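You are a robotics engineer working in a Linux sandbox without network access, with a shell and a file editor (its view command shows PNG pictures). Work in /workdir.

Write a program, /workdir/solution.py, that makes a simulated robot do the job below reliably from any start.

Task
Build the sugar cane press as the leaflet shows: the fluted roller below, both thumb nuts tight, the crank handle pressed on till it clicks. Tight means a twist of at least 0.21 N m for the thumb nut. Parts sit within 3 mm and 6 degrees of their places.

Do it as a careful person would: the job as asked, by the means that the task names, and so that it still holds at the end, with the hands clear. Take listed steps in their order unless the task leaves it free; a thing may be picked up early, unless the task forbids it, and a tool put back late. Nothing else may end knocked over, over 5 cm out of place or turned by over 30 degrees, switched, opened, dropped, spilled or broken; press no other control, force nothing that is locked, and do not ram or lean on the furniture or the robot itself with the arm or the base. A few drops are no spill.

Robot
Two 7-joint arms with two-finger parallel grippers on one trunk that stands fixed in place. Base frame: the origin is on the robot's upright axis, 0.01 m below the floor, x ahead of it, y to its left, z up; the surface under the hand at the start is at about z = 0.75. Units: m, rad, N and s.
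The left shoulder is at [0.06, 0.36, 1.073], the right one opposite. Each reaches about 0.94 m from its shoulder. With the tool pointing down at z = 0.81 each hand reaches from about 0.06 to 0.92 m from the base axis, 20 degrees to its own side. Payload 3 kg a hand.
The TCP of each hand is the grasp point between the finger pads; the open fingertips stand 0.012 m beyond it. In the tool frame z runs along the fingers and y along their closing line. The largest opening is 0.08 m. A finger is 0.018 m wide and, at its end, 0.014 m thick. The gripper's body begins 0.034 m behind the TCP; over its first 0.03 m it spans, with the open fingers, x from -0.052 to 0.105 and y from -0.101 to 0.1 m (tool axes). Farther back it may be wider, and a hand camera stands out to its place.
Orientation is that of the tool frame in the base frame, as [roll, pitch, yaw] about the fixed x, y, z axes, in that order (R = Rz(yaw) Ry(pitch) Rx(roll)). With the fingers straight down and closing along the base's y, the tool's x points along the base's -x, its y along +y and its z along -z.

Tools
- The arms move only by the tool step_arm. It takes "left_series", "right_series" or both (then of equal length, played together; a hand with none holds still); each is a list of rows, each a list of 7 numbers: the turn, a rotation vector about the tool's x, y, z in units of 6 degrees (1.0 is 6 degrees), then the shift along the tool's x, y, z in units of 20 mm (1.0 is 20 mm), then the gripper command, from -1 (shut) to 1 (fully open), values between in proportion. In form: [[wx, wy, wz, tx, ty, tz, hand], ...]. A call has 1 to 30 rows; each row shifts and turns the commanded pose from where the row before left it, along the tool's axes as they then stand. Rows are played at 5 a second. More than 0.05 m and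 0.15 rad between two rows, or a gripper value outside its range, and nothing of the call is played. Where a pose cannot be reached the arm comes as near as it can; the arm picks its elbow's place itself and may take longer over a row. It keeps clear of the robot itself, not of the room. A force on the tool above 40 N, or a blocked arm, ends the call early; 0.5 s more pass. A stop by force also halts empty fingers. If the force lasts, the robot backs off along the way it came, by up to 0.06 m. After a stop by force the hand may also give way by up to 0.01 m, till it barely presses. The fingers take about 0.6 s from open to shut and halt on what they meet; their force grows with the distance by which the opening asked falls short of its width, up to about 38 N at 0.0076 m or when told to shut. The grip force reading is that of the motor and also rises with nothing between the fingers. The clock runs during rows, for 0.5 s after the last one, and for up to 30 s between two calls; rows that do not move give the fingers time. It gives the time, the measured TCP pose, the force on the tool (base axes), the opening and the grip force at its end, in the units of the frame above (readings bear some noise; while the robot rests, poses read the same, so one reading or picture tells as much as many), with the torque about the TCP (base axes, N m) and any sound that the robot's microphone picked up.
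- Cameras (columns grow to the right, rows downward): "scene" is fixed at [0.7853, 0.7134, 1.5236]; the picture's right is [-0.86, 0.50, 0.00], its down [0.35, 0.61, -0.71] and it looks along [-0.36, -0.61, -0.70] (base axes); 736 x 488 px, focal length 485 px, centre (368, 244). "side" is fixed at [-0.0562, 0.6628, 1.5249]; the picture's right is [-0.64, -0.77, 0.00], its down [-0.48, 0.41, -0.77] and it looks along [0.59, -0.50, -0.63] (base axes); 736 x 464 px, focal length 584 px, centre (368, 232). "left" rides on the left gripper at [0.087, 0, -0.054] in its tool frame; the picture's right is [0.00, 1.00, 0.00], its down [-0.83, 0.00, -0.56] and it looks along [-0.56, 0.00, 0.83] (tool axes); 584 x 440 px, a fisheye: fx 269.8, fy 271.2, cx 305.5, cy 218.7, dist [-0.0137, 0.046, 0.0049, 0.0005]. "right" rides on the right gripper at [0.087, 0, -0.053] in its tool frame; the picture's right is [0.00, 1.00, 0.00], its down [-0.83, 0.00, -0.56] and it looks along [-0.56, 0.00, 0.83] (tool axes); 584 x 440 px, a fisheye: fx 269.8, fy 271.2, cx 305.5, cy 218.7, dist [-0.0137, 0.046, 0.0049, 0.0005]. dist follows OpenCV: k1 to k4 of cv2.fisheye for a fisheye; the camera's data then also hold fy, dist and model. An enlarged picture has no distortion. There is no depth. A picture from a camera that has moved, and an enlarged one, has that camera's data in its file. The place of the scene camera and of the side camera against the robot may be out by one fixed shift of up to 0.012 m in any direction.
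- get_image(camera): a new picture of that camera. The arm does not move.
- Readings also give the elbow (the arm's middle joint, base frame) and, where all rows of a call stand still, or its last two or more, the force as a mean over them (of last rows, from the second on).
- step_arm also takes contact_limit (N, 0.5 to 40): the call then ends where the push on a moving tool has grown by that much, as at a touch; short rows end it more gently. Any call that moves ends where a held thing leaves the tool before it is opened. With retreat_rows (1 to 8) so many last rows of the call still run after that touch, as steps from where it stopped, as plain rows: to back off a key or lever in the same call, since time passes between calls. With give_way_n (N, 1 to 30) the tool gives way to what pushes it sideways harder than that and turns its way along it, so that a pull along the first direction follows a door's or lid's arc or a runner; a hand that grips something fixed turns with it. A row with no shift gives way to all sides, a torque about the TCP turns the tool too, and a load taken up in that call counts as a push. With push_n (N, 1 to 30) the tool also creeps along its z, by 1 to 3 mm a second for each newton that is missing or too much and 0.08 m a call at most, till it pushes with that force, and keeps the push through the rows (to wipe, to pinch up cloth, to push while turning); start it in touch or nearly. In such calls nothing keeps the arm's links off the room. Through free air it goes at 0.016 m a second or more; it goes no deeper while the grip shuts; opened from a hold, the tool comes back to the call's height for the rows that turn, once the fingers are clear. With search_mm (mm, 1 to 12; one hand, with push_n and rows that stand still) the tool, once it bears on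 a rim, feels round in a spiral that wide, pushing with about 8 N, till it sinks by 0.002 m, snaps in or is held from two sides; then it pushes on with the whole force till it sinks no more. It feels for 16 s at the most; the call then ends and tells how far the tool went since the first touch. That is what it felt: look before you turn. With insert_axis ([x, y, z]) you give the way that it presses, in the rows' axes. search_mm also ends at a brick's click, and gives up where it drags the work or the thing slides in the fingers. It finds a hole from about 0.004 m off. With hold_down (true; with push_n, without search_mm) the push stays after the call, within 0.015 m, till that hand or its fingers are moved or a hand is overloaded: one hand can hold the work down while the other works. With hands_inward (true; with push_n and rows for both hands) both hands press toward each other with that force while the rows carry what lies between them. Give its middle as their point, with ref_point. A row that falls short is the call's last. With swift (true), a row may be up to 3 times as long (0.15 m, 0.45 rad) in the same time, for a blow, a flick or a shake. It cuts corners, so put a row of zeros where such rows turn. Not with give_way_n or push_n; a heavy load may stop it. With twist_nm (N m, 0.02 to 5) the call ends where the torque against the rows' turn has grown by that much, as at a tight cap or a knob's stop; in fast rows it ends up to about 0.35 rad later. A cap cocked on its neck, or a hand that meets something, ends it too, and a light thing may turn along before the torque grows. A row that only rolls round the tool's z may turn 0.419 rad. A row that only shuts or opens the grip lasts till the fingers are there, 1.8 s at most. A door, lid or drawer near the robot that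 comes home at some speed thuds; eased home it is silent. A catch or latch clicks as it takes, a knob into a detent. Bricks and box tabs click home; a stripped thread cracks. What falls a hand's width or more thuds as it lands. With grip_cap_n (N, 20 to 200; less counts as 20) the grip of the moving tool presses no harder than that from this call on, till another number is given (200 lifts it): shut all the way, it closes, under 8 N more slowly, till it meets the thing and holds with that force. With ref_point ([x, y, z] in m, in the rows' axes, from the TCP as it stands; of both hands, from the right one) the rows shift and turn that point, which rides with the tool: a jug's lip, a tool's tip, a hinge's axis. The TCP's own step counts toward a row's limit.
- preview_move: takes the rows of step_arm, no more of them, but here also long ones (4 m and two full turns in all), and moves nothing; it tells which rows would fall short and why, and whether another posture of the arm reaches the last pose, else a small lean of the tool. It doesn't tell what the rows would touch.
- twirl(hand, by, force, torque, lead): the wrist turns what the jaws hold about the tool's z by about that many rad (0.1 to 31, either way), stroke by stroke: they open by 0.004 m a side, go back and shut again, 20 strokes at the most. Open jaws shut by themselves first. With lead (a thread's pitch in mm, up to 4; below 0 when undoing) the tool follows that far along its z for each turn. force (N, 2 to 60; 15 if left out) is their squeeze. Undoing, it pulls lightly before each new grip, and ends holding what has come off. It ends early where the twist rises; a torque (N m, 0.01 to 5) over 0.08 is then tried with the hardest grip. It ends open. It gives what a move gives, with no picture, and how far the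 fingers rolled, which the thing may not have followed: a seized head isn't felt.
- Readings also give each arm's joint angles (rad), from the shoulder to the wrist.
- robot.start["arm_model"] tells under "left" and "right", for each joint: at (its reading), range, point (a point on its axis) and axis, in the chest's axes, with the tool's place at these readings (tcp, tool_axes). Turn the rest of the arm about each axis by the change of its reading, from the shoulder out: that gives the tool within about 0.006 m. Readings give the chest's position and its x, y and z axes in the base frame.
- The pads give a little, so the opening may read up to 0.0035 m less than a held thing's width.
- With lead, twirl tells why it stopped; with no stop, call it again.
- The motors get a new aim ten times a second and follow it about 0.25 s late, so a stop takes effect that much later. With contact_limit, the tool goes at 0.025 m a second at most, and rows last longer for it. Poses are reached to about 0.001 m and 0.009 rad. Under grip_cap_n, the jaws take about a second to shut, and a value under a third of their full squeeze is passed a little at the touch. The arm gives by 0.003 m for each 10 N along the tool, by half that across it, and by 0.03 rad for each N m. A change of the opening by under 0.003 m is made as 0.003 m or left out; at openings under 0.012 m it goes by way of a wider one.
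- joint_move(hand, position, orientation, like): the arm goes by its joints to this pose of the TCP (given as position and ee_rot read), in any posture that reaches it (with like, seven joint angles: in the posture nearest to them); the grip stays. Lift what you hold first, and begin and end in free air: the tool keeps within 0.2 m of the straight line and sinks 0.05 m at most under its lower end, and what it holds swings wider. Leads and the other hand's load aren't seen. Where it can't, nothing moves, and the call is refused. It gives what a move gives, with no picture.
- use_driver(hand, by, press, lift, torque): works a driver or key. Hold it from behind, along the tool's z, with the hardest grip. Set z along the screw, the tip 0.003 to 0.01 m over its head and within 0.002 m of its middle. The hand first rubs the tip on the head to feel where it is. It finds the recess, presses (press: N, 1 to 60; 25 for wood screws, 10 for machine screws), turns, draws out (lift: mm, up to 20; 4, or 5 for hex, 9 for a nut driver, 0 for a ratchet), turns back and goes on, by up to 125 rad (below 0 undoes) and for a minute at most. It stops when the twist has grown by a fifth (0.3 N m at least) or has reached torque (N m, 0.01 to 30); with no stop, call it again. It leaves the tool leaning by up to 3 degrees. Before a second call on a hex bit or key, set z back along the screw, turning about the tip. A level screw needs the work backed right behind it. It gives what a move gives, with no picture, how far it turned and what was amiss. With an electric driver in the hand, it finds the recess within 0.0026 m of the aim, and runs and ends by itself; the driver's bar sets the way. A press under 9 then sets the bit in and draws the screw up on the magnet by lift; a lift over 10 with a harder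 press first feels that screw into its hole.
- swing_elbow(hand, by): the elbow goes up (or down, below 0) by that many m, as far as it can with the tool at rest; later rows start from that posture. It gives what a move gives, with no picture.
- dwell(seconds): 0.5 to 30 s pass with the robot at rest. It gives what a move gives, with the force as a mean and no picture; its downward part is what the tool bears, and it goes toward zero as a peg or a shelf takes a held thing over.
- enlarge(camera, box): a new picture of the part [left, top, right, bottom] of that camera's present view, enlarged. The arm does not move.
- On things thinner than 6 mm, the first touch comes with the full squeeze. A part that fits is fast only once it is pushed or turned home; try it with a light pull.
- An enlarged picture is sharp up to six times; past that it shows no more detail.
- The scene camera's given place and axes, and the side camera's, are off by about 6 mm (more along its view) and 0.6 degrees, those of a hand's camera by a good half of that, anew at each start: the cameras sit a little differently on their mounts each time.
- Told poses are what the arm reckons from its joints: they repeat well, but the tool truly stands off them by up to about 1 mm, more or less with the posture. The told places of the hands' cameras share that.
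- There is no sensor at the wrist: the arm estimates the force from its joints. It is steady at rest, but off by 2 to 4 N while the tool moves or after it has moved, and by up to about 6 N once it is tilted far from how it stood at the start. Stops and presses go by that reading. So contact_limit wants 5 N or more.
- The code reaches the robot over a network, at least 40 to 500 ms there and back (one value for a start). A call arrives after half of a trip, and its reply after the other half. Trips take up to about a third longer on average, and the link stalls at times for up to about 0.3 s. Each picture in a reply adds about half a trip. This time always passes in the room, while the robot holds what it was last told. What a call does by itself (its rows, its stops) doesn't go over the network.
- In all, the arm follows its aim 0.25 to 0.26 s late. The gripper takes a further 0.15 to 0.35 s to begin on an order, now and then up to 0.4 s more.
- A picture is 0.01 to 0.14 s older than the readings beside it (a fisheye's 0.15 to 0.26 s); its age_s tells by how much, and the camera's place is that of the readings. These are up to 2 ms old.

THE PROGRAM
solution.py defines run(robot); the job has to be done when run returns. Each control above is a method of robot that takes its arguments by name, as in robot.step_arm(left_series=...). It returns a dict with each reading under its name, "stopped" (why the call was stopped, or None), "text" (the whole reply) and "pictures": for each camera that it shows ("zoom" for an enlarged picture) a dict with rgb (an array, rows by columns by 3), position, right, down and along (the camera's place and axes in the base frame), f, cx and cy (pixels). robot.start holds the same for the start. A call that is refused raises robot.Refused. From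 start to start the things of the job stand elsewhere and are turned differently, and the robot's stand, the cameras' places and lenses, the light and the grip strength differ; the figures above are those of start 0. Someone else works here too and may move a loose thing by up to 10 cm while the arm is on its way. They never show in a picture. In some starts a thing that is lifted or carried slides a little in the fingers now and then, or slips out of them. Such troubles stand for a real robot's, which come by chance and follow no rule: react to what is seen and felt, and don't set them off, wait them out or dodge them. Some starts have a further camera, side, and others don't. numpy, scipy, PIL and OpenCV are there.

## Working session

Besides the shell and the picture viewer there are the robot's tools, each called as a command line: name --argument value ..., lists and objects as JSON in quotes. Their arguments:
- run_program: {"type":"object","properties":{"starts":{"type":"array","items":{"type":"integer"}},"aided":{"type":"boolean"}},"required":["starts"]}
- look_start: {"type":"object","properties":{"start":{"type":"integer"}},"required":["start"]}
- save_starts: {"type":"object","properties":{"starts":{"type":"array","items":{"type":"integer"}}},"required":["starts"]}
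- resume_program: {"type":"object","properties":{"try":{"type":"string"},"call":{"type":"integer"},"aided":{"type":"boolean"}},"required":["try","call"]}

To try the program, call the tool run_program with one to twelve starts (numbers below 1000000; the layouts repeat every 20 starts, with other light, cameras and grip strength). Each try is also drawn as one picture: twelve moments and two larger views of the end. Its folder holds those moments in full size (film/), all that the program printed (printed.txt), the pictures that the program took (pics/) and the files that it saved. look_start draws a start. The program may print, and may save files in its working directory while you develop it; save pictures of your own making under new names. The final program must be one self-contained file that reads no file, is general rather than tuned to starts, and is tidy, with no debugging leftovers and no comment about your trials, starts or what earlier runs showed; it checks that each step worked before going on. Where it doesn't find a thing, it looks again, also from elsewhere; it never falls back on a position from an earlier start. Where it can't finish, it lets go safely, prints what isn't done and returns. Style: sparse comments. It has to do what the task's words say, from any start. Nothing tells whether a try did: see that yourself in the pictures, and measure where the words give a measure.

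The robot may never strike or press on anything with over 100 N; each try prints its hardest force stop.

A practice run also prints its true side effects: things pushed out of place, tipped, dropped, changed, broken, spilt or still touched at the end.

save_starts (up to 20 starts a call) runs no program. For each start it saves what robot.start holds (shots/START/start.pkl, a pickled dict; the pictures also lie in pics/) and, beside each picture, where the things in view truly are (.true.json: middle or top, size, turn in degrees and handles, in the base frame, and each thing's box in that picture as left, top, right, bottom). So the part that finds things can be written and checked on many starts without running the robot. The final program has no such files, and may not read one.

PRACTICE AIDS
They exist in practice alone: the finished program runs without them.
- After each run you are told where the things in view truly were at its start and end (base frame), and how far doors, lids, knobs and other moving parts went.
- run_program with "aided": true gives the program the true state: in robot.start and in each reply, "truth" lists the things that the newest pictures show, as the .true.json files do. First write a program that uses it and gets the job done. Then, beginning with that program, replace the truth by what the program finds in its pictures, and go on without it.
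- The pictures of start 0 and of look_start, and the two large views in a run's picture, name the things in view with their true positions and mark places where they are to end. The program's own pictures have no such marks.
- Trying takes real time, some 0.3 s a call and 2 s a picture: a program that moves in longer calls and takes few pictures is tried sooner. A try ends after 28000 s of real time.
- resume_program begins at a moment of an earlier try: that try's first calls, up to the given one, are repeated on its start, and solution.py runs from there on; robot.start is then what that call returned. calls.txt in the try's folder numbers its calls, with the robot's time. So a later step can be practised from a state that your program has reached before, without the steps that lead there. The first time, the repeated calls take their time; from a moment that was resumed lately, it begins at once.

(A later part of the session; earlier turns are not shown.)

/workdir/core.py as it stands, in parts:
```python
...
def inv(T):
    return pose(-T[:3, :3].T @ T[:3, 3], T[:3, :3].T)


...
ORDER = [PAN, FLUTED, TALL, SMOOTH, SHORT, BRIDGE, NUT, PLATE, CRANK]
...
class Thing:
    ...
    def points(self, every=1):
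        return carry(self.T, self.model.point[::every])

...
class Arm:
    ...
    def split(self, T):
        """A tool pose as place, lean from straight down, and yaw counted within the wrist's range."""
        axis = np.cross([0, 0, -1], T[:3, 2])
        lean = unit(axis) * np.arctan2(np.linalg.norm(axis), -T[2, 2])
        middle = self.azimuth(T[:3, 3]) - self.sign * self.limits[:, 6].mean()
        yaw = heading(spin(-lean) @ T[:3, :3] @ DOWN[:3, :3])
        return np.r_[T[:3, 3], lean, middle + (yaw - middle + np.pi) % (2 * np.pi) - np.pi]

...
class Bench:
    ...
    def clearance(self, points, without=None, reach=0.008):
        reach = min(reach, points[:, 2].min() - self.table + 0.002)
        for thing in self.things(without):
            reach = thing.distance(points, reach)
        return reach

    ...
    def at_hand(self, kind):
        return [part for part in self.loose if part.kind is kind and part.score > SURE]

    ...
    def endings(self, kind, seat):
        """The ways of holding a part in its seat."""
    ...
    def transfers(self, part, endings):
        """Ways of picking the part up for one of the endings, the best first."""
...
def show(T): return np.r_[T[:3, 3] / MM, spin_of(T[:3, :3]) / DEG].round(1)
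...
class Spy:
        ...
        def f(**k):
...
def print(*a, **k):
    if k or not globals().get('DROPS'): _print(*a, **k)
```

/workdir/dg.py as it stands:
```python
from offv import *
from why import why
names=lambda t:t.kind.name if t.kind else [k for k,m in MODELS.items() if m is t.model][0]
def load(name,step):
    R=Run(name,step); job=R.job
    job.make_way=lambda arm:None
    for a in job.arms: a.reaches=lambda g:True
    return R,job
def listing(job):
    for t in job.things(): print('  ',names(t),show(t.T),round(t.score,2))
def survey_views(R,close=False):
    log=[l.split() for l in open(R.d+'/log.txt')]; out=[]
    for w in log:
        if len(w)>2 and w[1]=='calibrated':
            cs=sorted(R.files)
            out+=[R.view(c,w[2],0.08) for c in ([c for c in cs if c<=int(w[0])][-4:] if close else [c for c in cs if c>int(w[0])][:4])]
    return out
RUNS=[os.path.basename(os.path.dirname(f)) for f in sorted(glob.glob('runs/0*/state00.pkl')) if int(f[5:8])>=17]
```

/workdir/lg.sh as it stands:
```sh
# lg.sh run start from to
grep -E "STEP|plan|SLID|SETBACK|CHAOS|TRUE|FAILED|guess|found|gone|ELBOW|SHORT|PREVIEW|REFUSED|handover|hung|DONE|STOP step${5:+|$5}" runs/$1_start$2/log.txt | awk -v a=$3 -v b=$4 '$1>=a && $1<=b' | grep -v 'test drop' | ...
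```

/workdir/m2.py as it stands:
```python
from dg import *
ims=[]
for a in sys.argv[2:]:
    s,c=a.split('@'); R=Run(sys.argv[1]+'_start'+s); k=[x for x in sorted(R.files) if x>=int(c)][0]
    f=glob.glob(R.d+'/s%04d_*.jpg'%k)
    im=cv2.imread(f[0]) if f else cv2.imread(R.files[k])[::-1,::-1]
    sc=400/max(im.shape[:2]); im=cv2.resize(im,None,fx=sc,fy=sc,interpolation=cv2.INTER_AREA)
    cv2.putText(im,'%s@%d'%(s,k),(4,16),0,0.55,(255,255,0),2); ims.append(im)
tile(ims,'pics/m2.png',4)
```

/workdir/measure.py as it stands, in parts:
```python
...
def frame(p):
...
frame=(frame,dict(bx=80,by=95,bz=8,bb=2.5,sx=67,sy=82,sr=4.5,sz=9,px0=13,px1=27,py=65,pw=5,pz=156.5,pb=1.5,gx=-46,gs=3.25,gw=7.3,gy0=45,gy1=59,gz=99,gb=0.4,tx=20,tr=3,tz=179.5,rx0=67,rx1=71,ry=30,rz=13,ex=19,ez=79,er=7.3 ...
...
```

```bash
cd /workdir && bash lg.sh 037 236 811 1160 "gripped|taken|put down|in hand|lowered" | head -70; bash lg.sh 037 220 775 920 "gripped|taken|put down|in hand|lowered"; grep -B6 -A3 "above 40\|40 N" runs/037_start234/log.txt | sed -E 's/ +/ /g' | cut -c1-150 | head -20
```

```text
 811 STEP 10 feed plate 2176.4 3135
 811 SETBACK the feed plate can't be taken as it seems to lie
 823 guess feed plate 0.71 [-33.4 283.9 5.3 0.2 0.1 16. ]
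 832 found feed plate [-33.6 284. 5.5 0.2 0.1 16. ] 0.78
 832 SETBACK the feed plate can't be taken as it seems to lie
 841 guess feed plate 0.63 [-33.5 284.1 6. 0.1 0. 16. ]
 850 found feed plate [-33.6 283.9 5. 0.2 0.1 16. ] 0.7
 850 SETBACK the feed plate can't be taken as it seems to lie
 859 guess feed plate 0.56 [-33.5 283.7 6. 0.1 -0.1 15.9]
 868 found feed plate [-33.7 284. 5.8 0.1 0.1 15.9] 0.61
 868 SETBACK the feed plate can't be taken as it seems to lie
 877 guess feed plate 0.48 [-33.4 283.8 5.2 0.1 0. 16. ]
 891 guess feed plate 0.36 [-79. -42.5 13.8 -7.2 30.7 -1.3]
 904 guess feed plate 0.51 [-34.4 284.1 6.7 0.4 0.4 16. ]
 927 guess feed plate 0.51 [ -61.2 -11.1 19.4 -6.5 -0.3 -179.7]
 950 guess feed plate 0.44 [ 23.5 295.6 14.3 4.1 -32.4 15.4]
 963 guess feed plate 0 False
 976 guess feed plate 0.41 [-33.5 283.2 7.1 -0.6 0. 15.9]
 989 guess feed plate 0.38 [-78.2 -38.8 26.9 -1.1 9.2 -0.1]
1002 guess feed plate 0.44 [-33.2 283.4 5.9 -0.1 0.1 15.8]
1015 guess feed plate 0.32 [ -63.6 -7.2 26.2 -5.5 11.7 -171.7]
1028 guess feed plate 0.42 [ 19.1 296. 21.8 3.3 -32.7 15.2]
1041 guess feed plate 0.53 [ -64. -2.8 6.4 4.9 -0.3 -179.9]
1064 guess feed plate 0.46 [-251.2 264.2 4.9 -3.2 7.3 0.6]
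1064 SETBACK no feed plate is in sight
1064 FAILED 10 no feed plate is in sight
1064 STEP 11 crank handle 2902.8 4180
1064 plan right cost 0.58 width 0.024 [ 620. -437. 750. 0. 0. 0. 71.] [ 779. -307. 819. 0. 0. 0. 92.]
1074 gripped [-0.26 -0.47 0.38 0.09 0.45 0.02] width 22.7 42.3
1076 CHAOS 17 19 [ -1.1 -125.6 110.3 0.1 -0.1 0.1]
1081 TRUE crank handle (42, -116, 13) [ 0. 24.] -36 tilt 90
1087 guess crank handle 0.81 [ -1. -129.4 12. -170.1 55.6 3.4]
1096 found crank handle [ -0.7 -129.5 10.6 -169.9 55.3 2.1] 0.87
1096 SETBACK the crank handle can't be taken as it seems to lie
1106 guess crank handle 0.76 [ -0.8 -129.2 11.7 -169.5 55.4 3.8]
1115 found crank handle [ -0.8 -129.5 11.3 -169.8 55.3 3. ] 0.78
1115 SETBACK the crank handle can't be taken as it seems to lie
1125 guess crank handle 0.68 [ -0.9 -129.4 11.8 -169.9 55.5 3.5]
1134 found crank handle [ -0.8 -129.5 10.8 -169.6 55.2 2.2] 0.71
1134 SETBACK the crank handle can't be taken as it seems to lie
1144 guess crank handle 0.58 [ -0.7 -129.1 10.6 -169.3 55.4 3.5]
1153 found crank handle [ -0.7 -129.5 11.2 -169.7 55.3 2.5] 0.64
1153 SETBACK the crank handle can't be taken as it seems to lie
1153 FAILED 11 the crank handle can't be taken as it seems to lie
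1155 DONE 3178.3 4461
 775 STEP 10 feed plate 1959.0 2846
 775 plan left cost 0.76 width 0.005 [540. 381. 855. -0. -0. -0. 75.] [468. 3. 906. -0. -0. -0. -85.]
 786 gripped [ 0. -0.16 -0.84 -0.15 0. 0.13] width 4.8 32.3
 788 CHAOS 12 45 [-33.1 247.9 13.7 -0.1 -0.3 93.5]
 793 TRUE feed plate (15, 236, 3) [0. 5.] -156 tilt 90
 799 guess feed plate 0.97 [ 36.3 191. 2.9 -87. 56.7 87.2]
 808 found feed plate [ 36.3 190.8 2.2 -86.7 55.8 87.1] 0.89
 808 plan right cost 1.29 width 0.0115 [510. 243. 763. 0. 0. 0. 119.] [520. 276. 950. 45. -0. 0. 90.]
 819 gripped [ 0.04 0.11 0.24 -0.07 0.31 -0.09] width 11.4 31.4
 821 STOP step_arm stopped in row 11 (right hand): the arm was blocked (hand on something outside); the commanded pose is now the measured o
 821 SETBACK the right hand didn't arrive (stopped in row 11 (right hand): the arm was blocked (hand on something outside); the commanded po
 824 in hand 0.93 0.93 0.93 [-0.15 0.19 -0.18 -0.08 0.21 0.08] 
 830 put down [-0.6 0.41 -0.32 0.11 -0.17 -0.43]
 835 plan left cost 1.64 width 0.0115 [510. 243. 764. 0. 0. 0. -61.] [520. 276. 950. -45. -0. -0. -90.]
 844 gripped [-0.94 -0.8 0.24 0.05 0.01 0.14] width 11.4 31.5
 846 ELBOW left [0.1359, 0.5872, 1.2951]
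 847 in hand 0.92 0.92 0.92 [ 0.13 -0.12 0.59 0.01 -0.23 -0.11] 
 849 handover 0.91 [ 0.12 -0.65 0.01 0. -0.03 0.04]
 852 taken 0.0048 [ 1.49 2.52 -0.15] [-1.27 -0.92 -0.98]
 858 STOP step_arm stopped in row 10 (right hand): the held thing left the tool; the commanded pose is now the measured one
 858 SETBACK the right hand didn't arrive (stopped in row 10 (right hand): the held thing left the tool; the commanded pose is now the measu
 870 guess feed plate 0.91 [ 93.4 287. 2.5 -23.2 87.8 23.4]
 879 found feed plate [ 93.8 287.2 3.9 -23.3 88.9 23.4] 0.88
 879 plan left cost 1.37 width 0.0115 [626. 328. 764. -0. 1. 0. 34.] [520. 276. 950. -45. -0. -0. -90.]
 888 gripped [ 0.13 -0.74 -0.7 -0.25 -0.23 0.31] width 11.4 32.1
 892 in hand 0.91 0.91 0.91 [-0.11 -0.74 1.35 0.33 -1.05 -0.28] 
 894 handover 0.91 [ 0.44 -0.84 -0.34 -0.01 -0.01 -0.02]
 897 taken 0.0048 [ 0.48 1.13 -0.02] [-1.76 -1.83 -1.74]
 906 in hand 0.88 0.88 0.88 [ 0.19 0.66 -0.05 0.16 0.1 -0.22] 
 910 in hand 0.9 0.89 0.89 [-0.4 -0.08 -0.11 0.02 -0.06 -0.08] 
 913 lowered [ 0.1 -0.7 22.9 -0.2 -0.1 -0.1] [ 0.5 2.1 -0.5] wanted 23
 917 STEP 11 crank handle 2266.8 3335
 917 plan left cost 0.30 width 0.024 [ 446. -223. 765. -0. -0. -0. -60.] [ 575. -134. 832. -0. -0. -0. -85.]
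 406 TRUE tall block (-86, -231, 27) [-1. 52.] -75 tilt 180
 412 guess tall block 0.84 [ -85.5 -231.6 0.4 0. -0. 14.6]
 421 found tall block [ -85.6 -231.9 0.4 0. -0. 14.7] 0.93
 421 plan right cost 0.32 width 0.022 [ 465. -422. 798. -2. 14. 0. 8.] [ 569. -266. 877. 2. 14. 0. -7.]
 424 sighted 0.89 [ 0.05 0.13 0.3 0.01 -0. 0.08]
 426 sighted 0.92 [ 0.28 -0.23 -0.13 -0. -0. -0.08]
 430 STOP step_arm stopped in row 1 (right hand): the force on the tool passed its limit at 40 N (the readings are from after the stop); the commanded
 430 gripped [-0.1 0.42 0.23 -0. 0.1 -0.03] width 21.6 40.0
 431 carry 19 [62, 62, 165, 165, 207, 242, 234]
 434 in hand 0.82 0.82 0.82 [ 0.06 -0.07 -0. 0.04 0.11 -0.24] 
```

```bash
cd /workdir && python3 t17.py 037_start236 911 | tail -16; cat > t18.py <<'E'
from dg import *
R,job=load(sys.argv[1],int(sys.argv[2]))
STEPS=[(k,s) for k in ORDER for s in k.seats]
kind,seat=STEPS[len(job.built)]
p=job.at_hand(kind)[0]
E=job.endings(kind,seat); print(len(E)); print(len(list(job.transfers(p,E))), job.clearance(p.points(4),p,0))
for t in job.fixed: print(names(t),show(inv(job.frame.T)@t.T))
E
python3 t18.py 037_start236 911; grep "feed plate" runs/037_start236/log.txt | head -4
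```

```text
   top bridge [  0.    0.  157.3   0.    0.    0. ] 1.0
   thumb nut [ 20.   65.  165.3   0.    0.    0. ] 1.0
   thumb nut [-20.  -65.  165.3   0.    0.    0. ] 1.0
   feed plate [-34.7 282.7   5.1   0.    0.1  15.8] 0.85
   crank handle [-142.8 -206.4   10.4    0.3    0.2  -20.7] 0.77
feed plate [-34.7 282.7   5.1   0.    0.1  15.8]
  any 20.0 FRAME [0.0, inf] 0.005 [-0.0, 0.0, 0.0, 108.0] [0.0, 0.0, 100.0]
  any 20.0 FRAME [0.4, 0.0] 0.005 [-0.0, 0.0, 0.0, -72.0] [0.0, 0.0, 100.0]
  any 20.0 FRAME [0.1, inf] 0.005 [-7.0, -2.0, -0.0, 108.0] [0.0, 0.0, 100.0]
  any 20.0 FRAME [0.2, 0.0] 0.005 [7.0, 2.0, 0.0, -72.0] [0.0, 0.0, 100.0]
  ok  20.0 FRAME [0.0, inf] 0.005 [-0.0, 0.0, 0.0, 108.0] [0.0, 0.0, 100.0]
  ok  20.0 FRAME [0.4, 0.0] 0.005 [-0.0, 0.0, 0.0, -72.0] [0.0, 0.0, 100.0]
  ok  20.0 FRAME [0.1, inf] 0.005 [-7.0, -2.0, -0.0, 108.0] [0.0, 0.0, 100.0]
  ok  20.0 FRAME [0.2, 0.0] 0.005 [7.0, 2.0, 0.0, -72.0] [0.0, 0.0, 100.0]
  ok  20.0 FRAME [0.0, inf] 0.005 [7.0, 2.0, 0.0, 108.0] [0.0, 0.0, 100.0]
  ok  20.0 FRAME [0.7, 0.0] 0.005 [-7.0, -2.0, -0.0, -72.0] [0.0, 0.0, 100.0]
24
0 -0.0009159183445807129
FRAME [0. 0. 0. 0. 0. 0.]
LEAFLET [ 299. -116.    0.    0.    0.    2.]
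SURROUNDINGS [0. 0. 0. 0. 0. 0.]
ROLLER_REST [  50.7 -283.4   31.     0.    -0.    13.3]
PLATE_REST [-32.1 282.4   6.   -0.    0.3  11.1]
ROLLER_REST [ 131.8 -264.    31.8    0.1    0.    13.3]
  53   found feed plate [-32.1 282.4   6.   -0.    0.3  11.1] 0.86
  76   gone feed plate 0.65
 811 STEP 10 feed plate 2176.4 3135
 811 SETBACK the feed plate can't be taken as it seems to lie
```

```bash
cd /workdir && for d in runs/0[123][0-9]_*; do [ -f $d/log.txt ] && ! grep -q CHAOS $d/log.txt && grep -H "SETBACK.*isn't where" $d/log.txt; done | sed -E 's/ +/ /g; s/runs.//; s/.log.txt//; s/ isn.*//; s/SETBACK the//' | tr '\n' ';'; echo; bash lg.sh 035 181 50 110 | grep roller; bash lg.sh 036 216 50 200 | grep roller; grep -h "plate" runs/03[027]_*/log.txt | grep -A1 "STEP 10" | grep -c SETBACK
```

```text
019_start10: 59  juice pan;019_start5: 58  juice pan;019_start8: 209  tall block;019_start8: 271  tall block;019_start8: 333  tall block;020_start104: 331  thumb nut;020_start104: 341  thumb nut;020_start104: 353  thumb nut;020_start104: 363  thumb nut;020_start104: 373  thumb nut;020_start104: 383  thumb nut;020_start105: 318  thumb nut;020_start105: 330  thumb nut;020_start105: 340  thumb nut;020_start108: 87  fluted roller;020_start108: 205  short block;020_start108: 296  thumb nut;020_start108: 358  thumb nut;020_start108: 394  thumb nut;020_start108: 444  thumb nut;020_start108: 507  thumb nut;020_start108: 569  thumb nut;020_start108: 693  thumb nut;020_start112: 326  thumb nut;021_start106: 270  short block;021_start115: 81  fluted roller;021_start115: 145  tall block;025_start110: 351  feed plate;026_start110: 351  feed plate;029_start110: 351  feed plate;031_start140: 222  short block;031_start140: 562  thumb nut;031_start148: 331  thumb nut;031_start158: 274  top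 bridge;035_start181: 84  fluted roller;035_start191: 275  thumb nut;036_start214: 59  juice pan;036_start216: 170  smooth roller;036_start218: 195  short block;
 54 found smooth roller [ 23.9 -238.4 31.2 -0. 0. 4.6] 0.68
 54 found fluted roller [ -60.1 -244.9 30.7 -0.1 -0. 3.9] 0.59
 81 STEP 1 fluted roller 152.8 181
 84 SETBACK the fluted roller isn't where it was seen
 94 guess fluted roller 0.55 [ -59.9 -245.2 31. 1.2 -8.8 4.6]
 103 found fluted roller [ -60.4 -245.2 31.2 0.3 1.3 4.5] 0.62
 53 found smooth roller [ 135.3 -263.2 32.3 0. -0. 13.4] 0.77
 53 found fluted roller [ 53.6 -282.9 31.4 0. -0. 13.4] 0.76
 81 STEP 1 fluted roller 159.8 178
 167 STEP 4 smooth roller 340.1 382
 170 SETBACK the smooth roller isn't where it was seen
 180 guess smooth roller 0.72 [ 134.1 -263.6 35.2 -4.3 40. 13. ]
 189 found smooth roller [ 134.2 -263.3 35. -3.2 29.3 13.1] 0.76
1
```

```bash
cd /workdir && cat > marg.py <<'E'
import glob,sys,collections,re,numpy as np
D=collections.defaultdict(list)
for d in sorted(sum((glob.glob('runs/%s_*'%r) for r in sys.argv[1:]),[])):
    kind=None; chaos=False; first=0
    for l in open(d+'/log.txt'):
        w=l.split()
        if len(w)<3: continue
        tag=d[-3:]+'@'+w[0]
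        if w[1]=='STEP': kind=w[3]; chaos=False; first=0
        if w[1]=='CHAOS' or 'left the tool' in l: chaos=True
        if w[1]=='found' and kind is None: D['survey',w[2]].append((float(w[-1]),tag))
        if w[1]=='sighted' and not chaos and first<2 and float(w[2])>0.25: D['sight%d'%first,kind].append((float(w[2]),tag)); first+=1
        if w[1]=='in' and w[2]=='hand': D['hand',kind].append((max(map(float,w[3:5])),tag))
        if w[1]=='frame': D['frame',kind].append((float(w[2]),tag))
        if w[1]=='seated': D['seat',kind].append((float(w[2]),tag))
        if w[1]=='hung': D['hung',kind].append((float(w[2]),tag))
for k in sorted(D):
    v=sorted(D[k])
    if v[0][0]<0.66: print(*k,len(v),'med %.2f'%v[len(v)//2][0],*['%.2f(%s)'%x for x in v[:4]])
E
python3 marg.py 031 032 035 036 037; python3 m2.py 035 181@84 181@106 181@108 181@100; cp pics/m2.png pics/a.png; python3 m2.py 036 216@170 216@186 216@192 216@194; python3 -c "
import cv2,numpy as np
a,b=cv2.imread('pics/a.png'),cv2.imread('pics/m2.png'); w=max(a.shape[1],b.shape[1]); cv2.imwrite('pics/m2.png',np.vstack([np.pad(x,((0,0),(0,w-x.shape[1]),(0,0))) for x in (a,b)]))"
```

```text
Traceback (most recent call last):
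  File "/workdir/marg.py", line 13, in <module>
    if w[1]=='in' and w[2]=='hand': D['hand',kind].append((max(map(float,w[3:5])),tag))
                                                           ~~~^^^^^^^^^^^^^^^^^^^
ValueError: could not convert string to float: '[-0.06'
```

View /workdir/pics/m2.png

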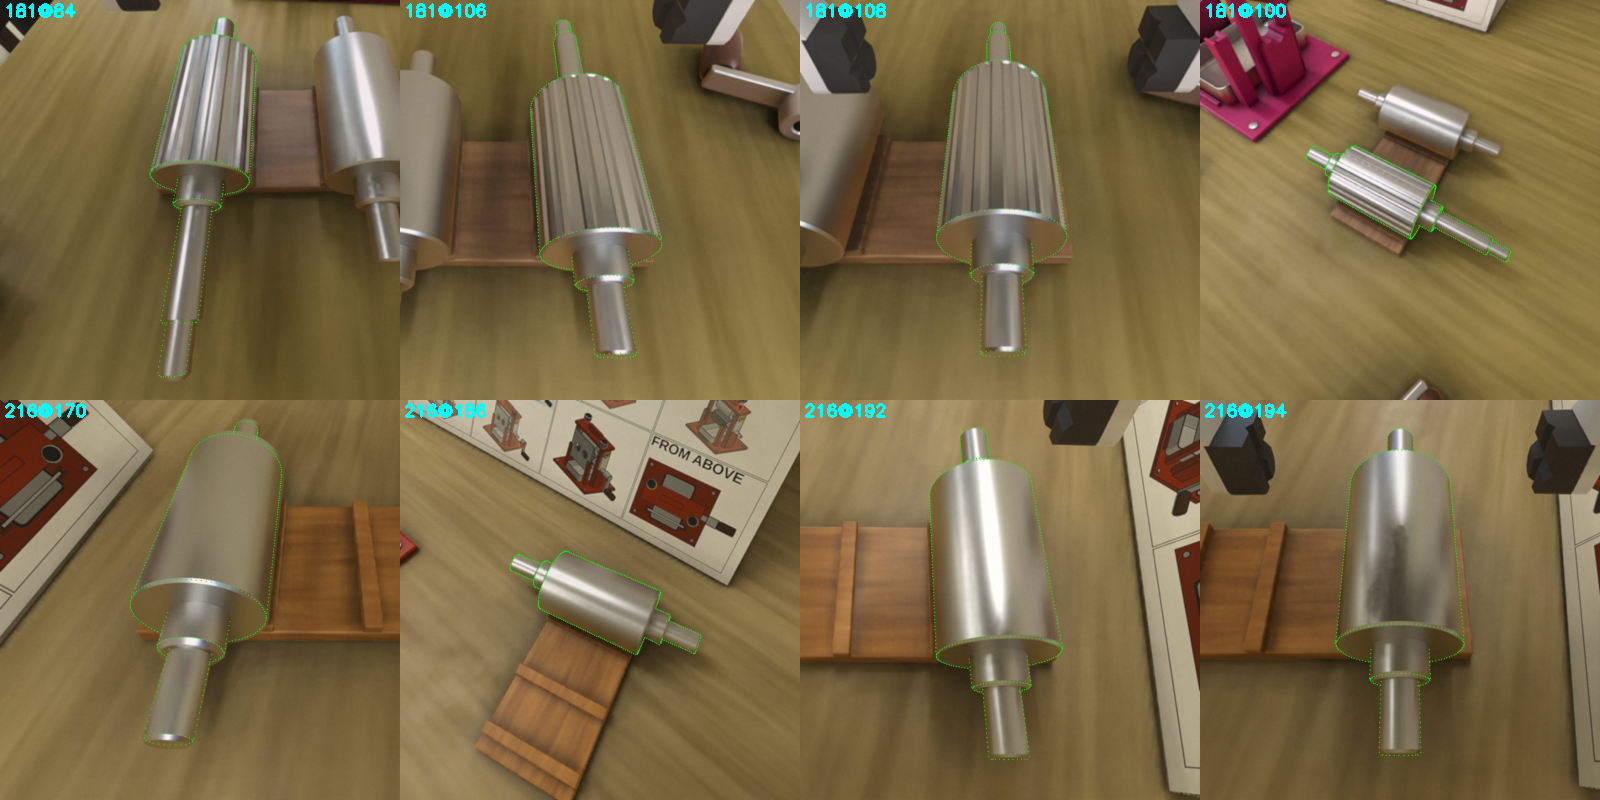

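```bash
cd /workdir && sed -i "s/max(map(float,w\[3:5\]))/max(float(x) for x in w[3:5] if x[0]!='[')/" marg.py && python3 marg.py 030 031 032 035 036 037
```

```text
frame crank 83 med 0.86 0.64(146@417) 0.68(204@418) 0.71(169@897) 0.72(144@403)
frame top 94 med 0.94 0.00(177@570) 0.00(177@574) 0.48(185@263) 0.48(187@248)
hand crank 96 med 0.76 0.41(169@925) 0.41(179@1203) 0.44(169@901) 0.46(169@908)
hand fluted 108 med 0.83 0.13(128@443) 0.31(140@93) 0.41(173@176) 0.43(128@589)
hand juice 110 med 0.90 0.13(133@70) 0.22(121@199) 0.36(136@70) 0.64(120@397)
hand short 219 med 0.83 0.38(156@416) 0.59(140@292) 0.75(154@192) 0.75(173@509)
hand smooth 100 med 0.85 0.17(140@181) 0.63(206@161) 0.65(218@177) 0.69(216@202)
hand tall 285 med 0.83 0.06(135@728) 0.10(128@683) 0.10(138@1306) 0.15(133@247)
hand thumb 225 med 0.74 0.07(148@324) 0.56(154@356) 0.57(169@690) 0.58(154@351)
seat fluted 48 med 0.76 0.64(177@201) 0.65(173@210) 0.65(185@102) 0.69(142@190)
seat tall 113 med 0.84 0.25(120@870) 0.71(123@1141) 0.72(230@282) 0.74(165@324)
seat thumb 264 med 0.41 0.12(212@290) 0.15(238@1087) 0.16(150@283) 0.16(220@687)
seat top 48 med 0.91 0.13(140@316) 0.76(177@579) 0.87(208@253) 0.87(216@309)
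sight0 crank 43 med 0.74 0.59(177@824) 0.60(193@386) 0.62(173@929) 0.64(238@1200)
sight0 feed 43 med 0.80 0.62(193@359) 0.70(179@1049) 0.71(185@367) 0.72(199@381)
sight0 fluted 60 med 0.78 0.40(181@84) 0.59(216@84) 0.61(230@117) 0.63(142@170)
sight0 smooth 52 med 0.65 0.34(216@170) 0.50(142@354) 0.54(202@174) 0.54(204@197)
sight0 thumb 93 med 0.90 0.49(177@660) 0.69(173@735) 0.69(224@875) 0.73(202@318)
sight1 crank 43 med 0.76 0.65(238@1202) 0.66(185@395) 0.68(150@380) 0.68(173@931)
sight1 fluted 60 med 0.75 0.49(142@172) 0.49(197@84) 0.49(199@83) 0.50(216@86)
sight1 juice 60 med 0.86 0.49(177@86) 0.58(212@60) 0.64(150@59) 0.66(208@58)
sight1 smooth 52 med 0.64 0.39(173@348) 0.43(230@287) 0.46(181@191) 0.46(218@168)
sight1 thumb 93 med 0.91 0.48(177@662) 0.74(173@737) 0.74(202@320) 0.78(169@682)
survey crank 60 med 0.79 0.63(161@54) 0.64(171@54) 0.66(148@53) 0.66(230@54)
survey feed 60 med 0.82 0.61(189@53) 0.66(177@53) 0.67(179@54) 0.68(185@53)
survey fluted 60 med 0.79 0.59(181@54) 0.63(165@54) 0.65(140@53) 0.65(202@54)
survey juice 61 med 0.94 0.51(204@54) 0.84(200@53) 0.86(191@53) 0.87(167@54)
survey short 121 med 0.74 0.51(150@53) 0.60(216@53) 0.63(175@54) 0.63(199@53)
survey smooth 60 med 0.76 0.53(142@54) 0.57(202@54) 0.61(140@53) 0.61(175@54)
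survey tall 120 med 0.78 0.54(161@54) 0.58(142@54) 0.60(199@53) 0.62(210@54)
```

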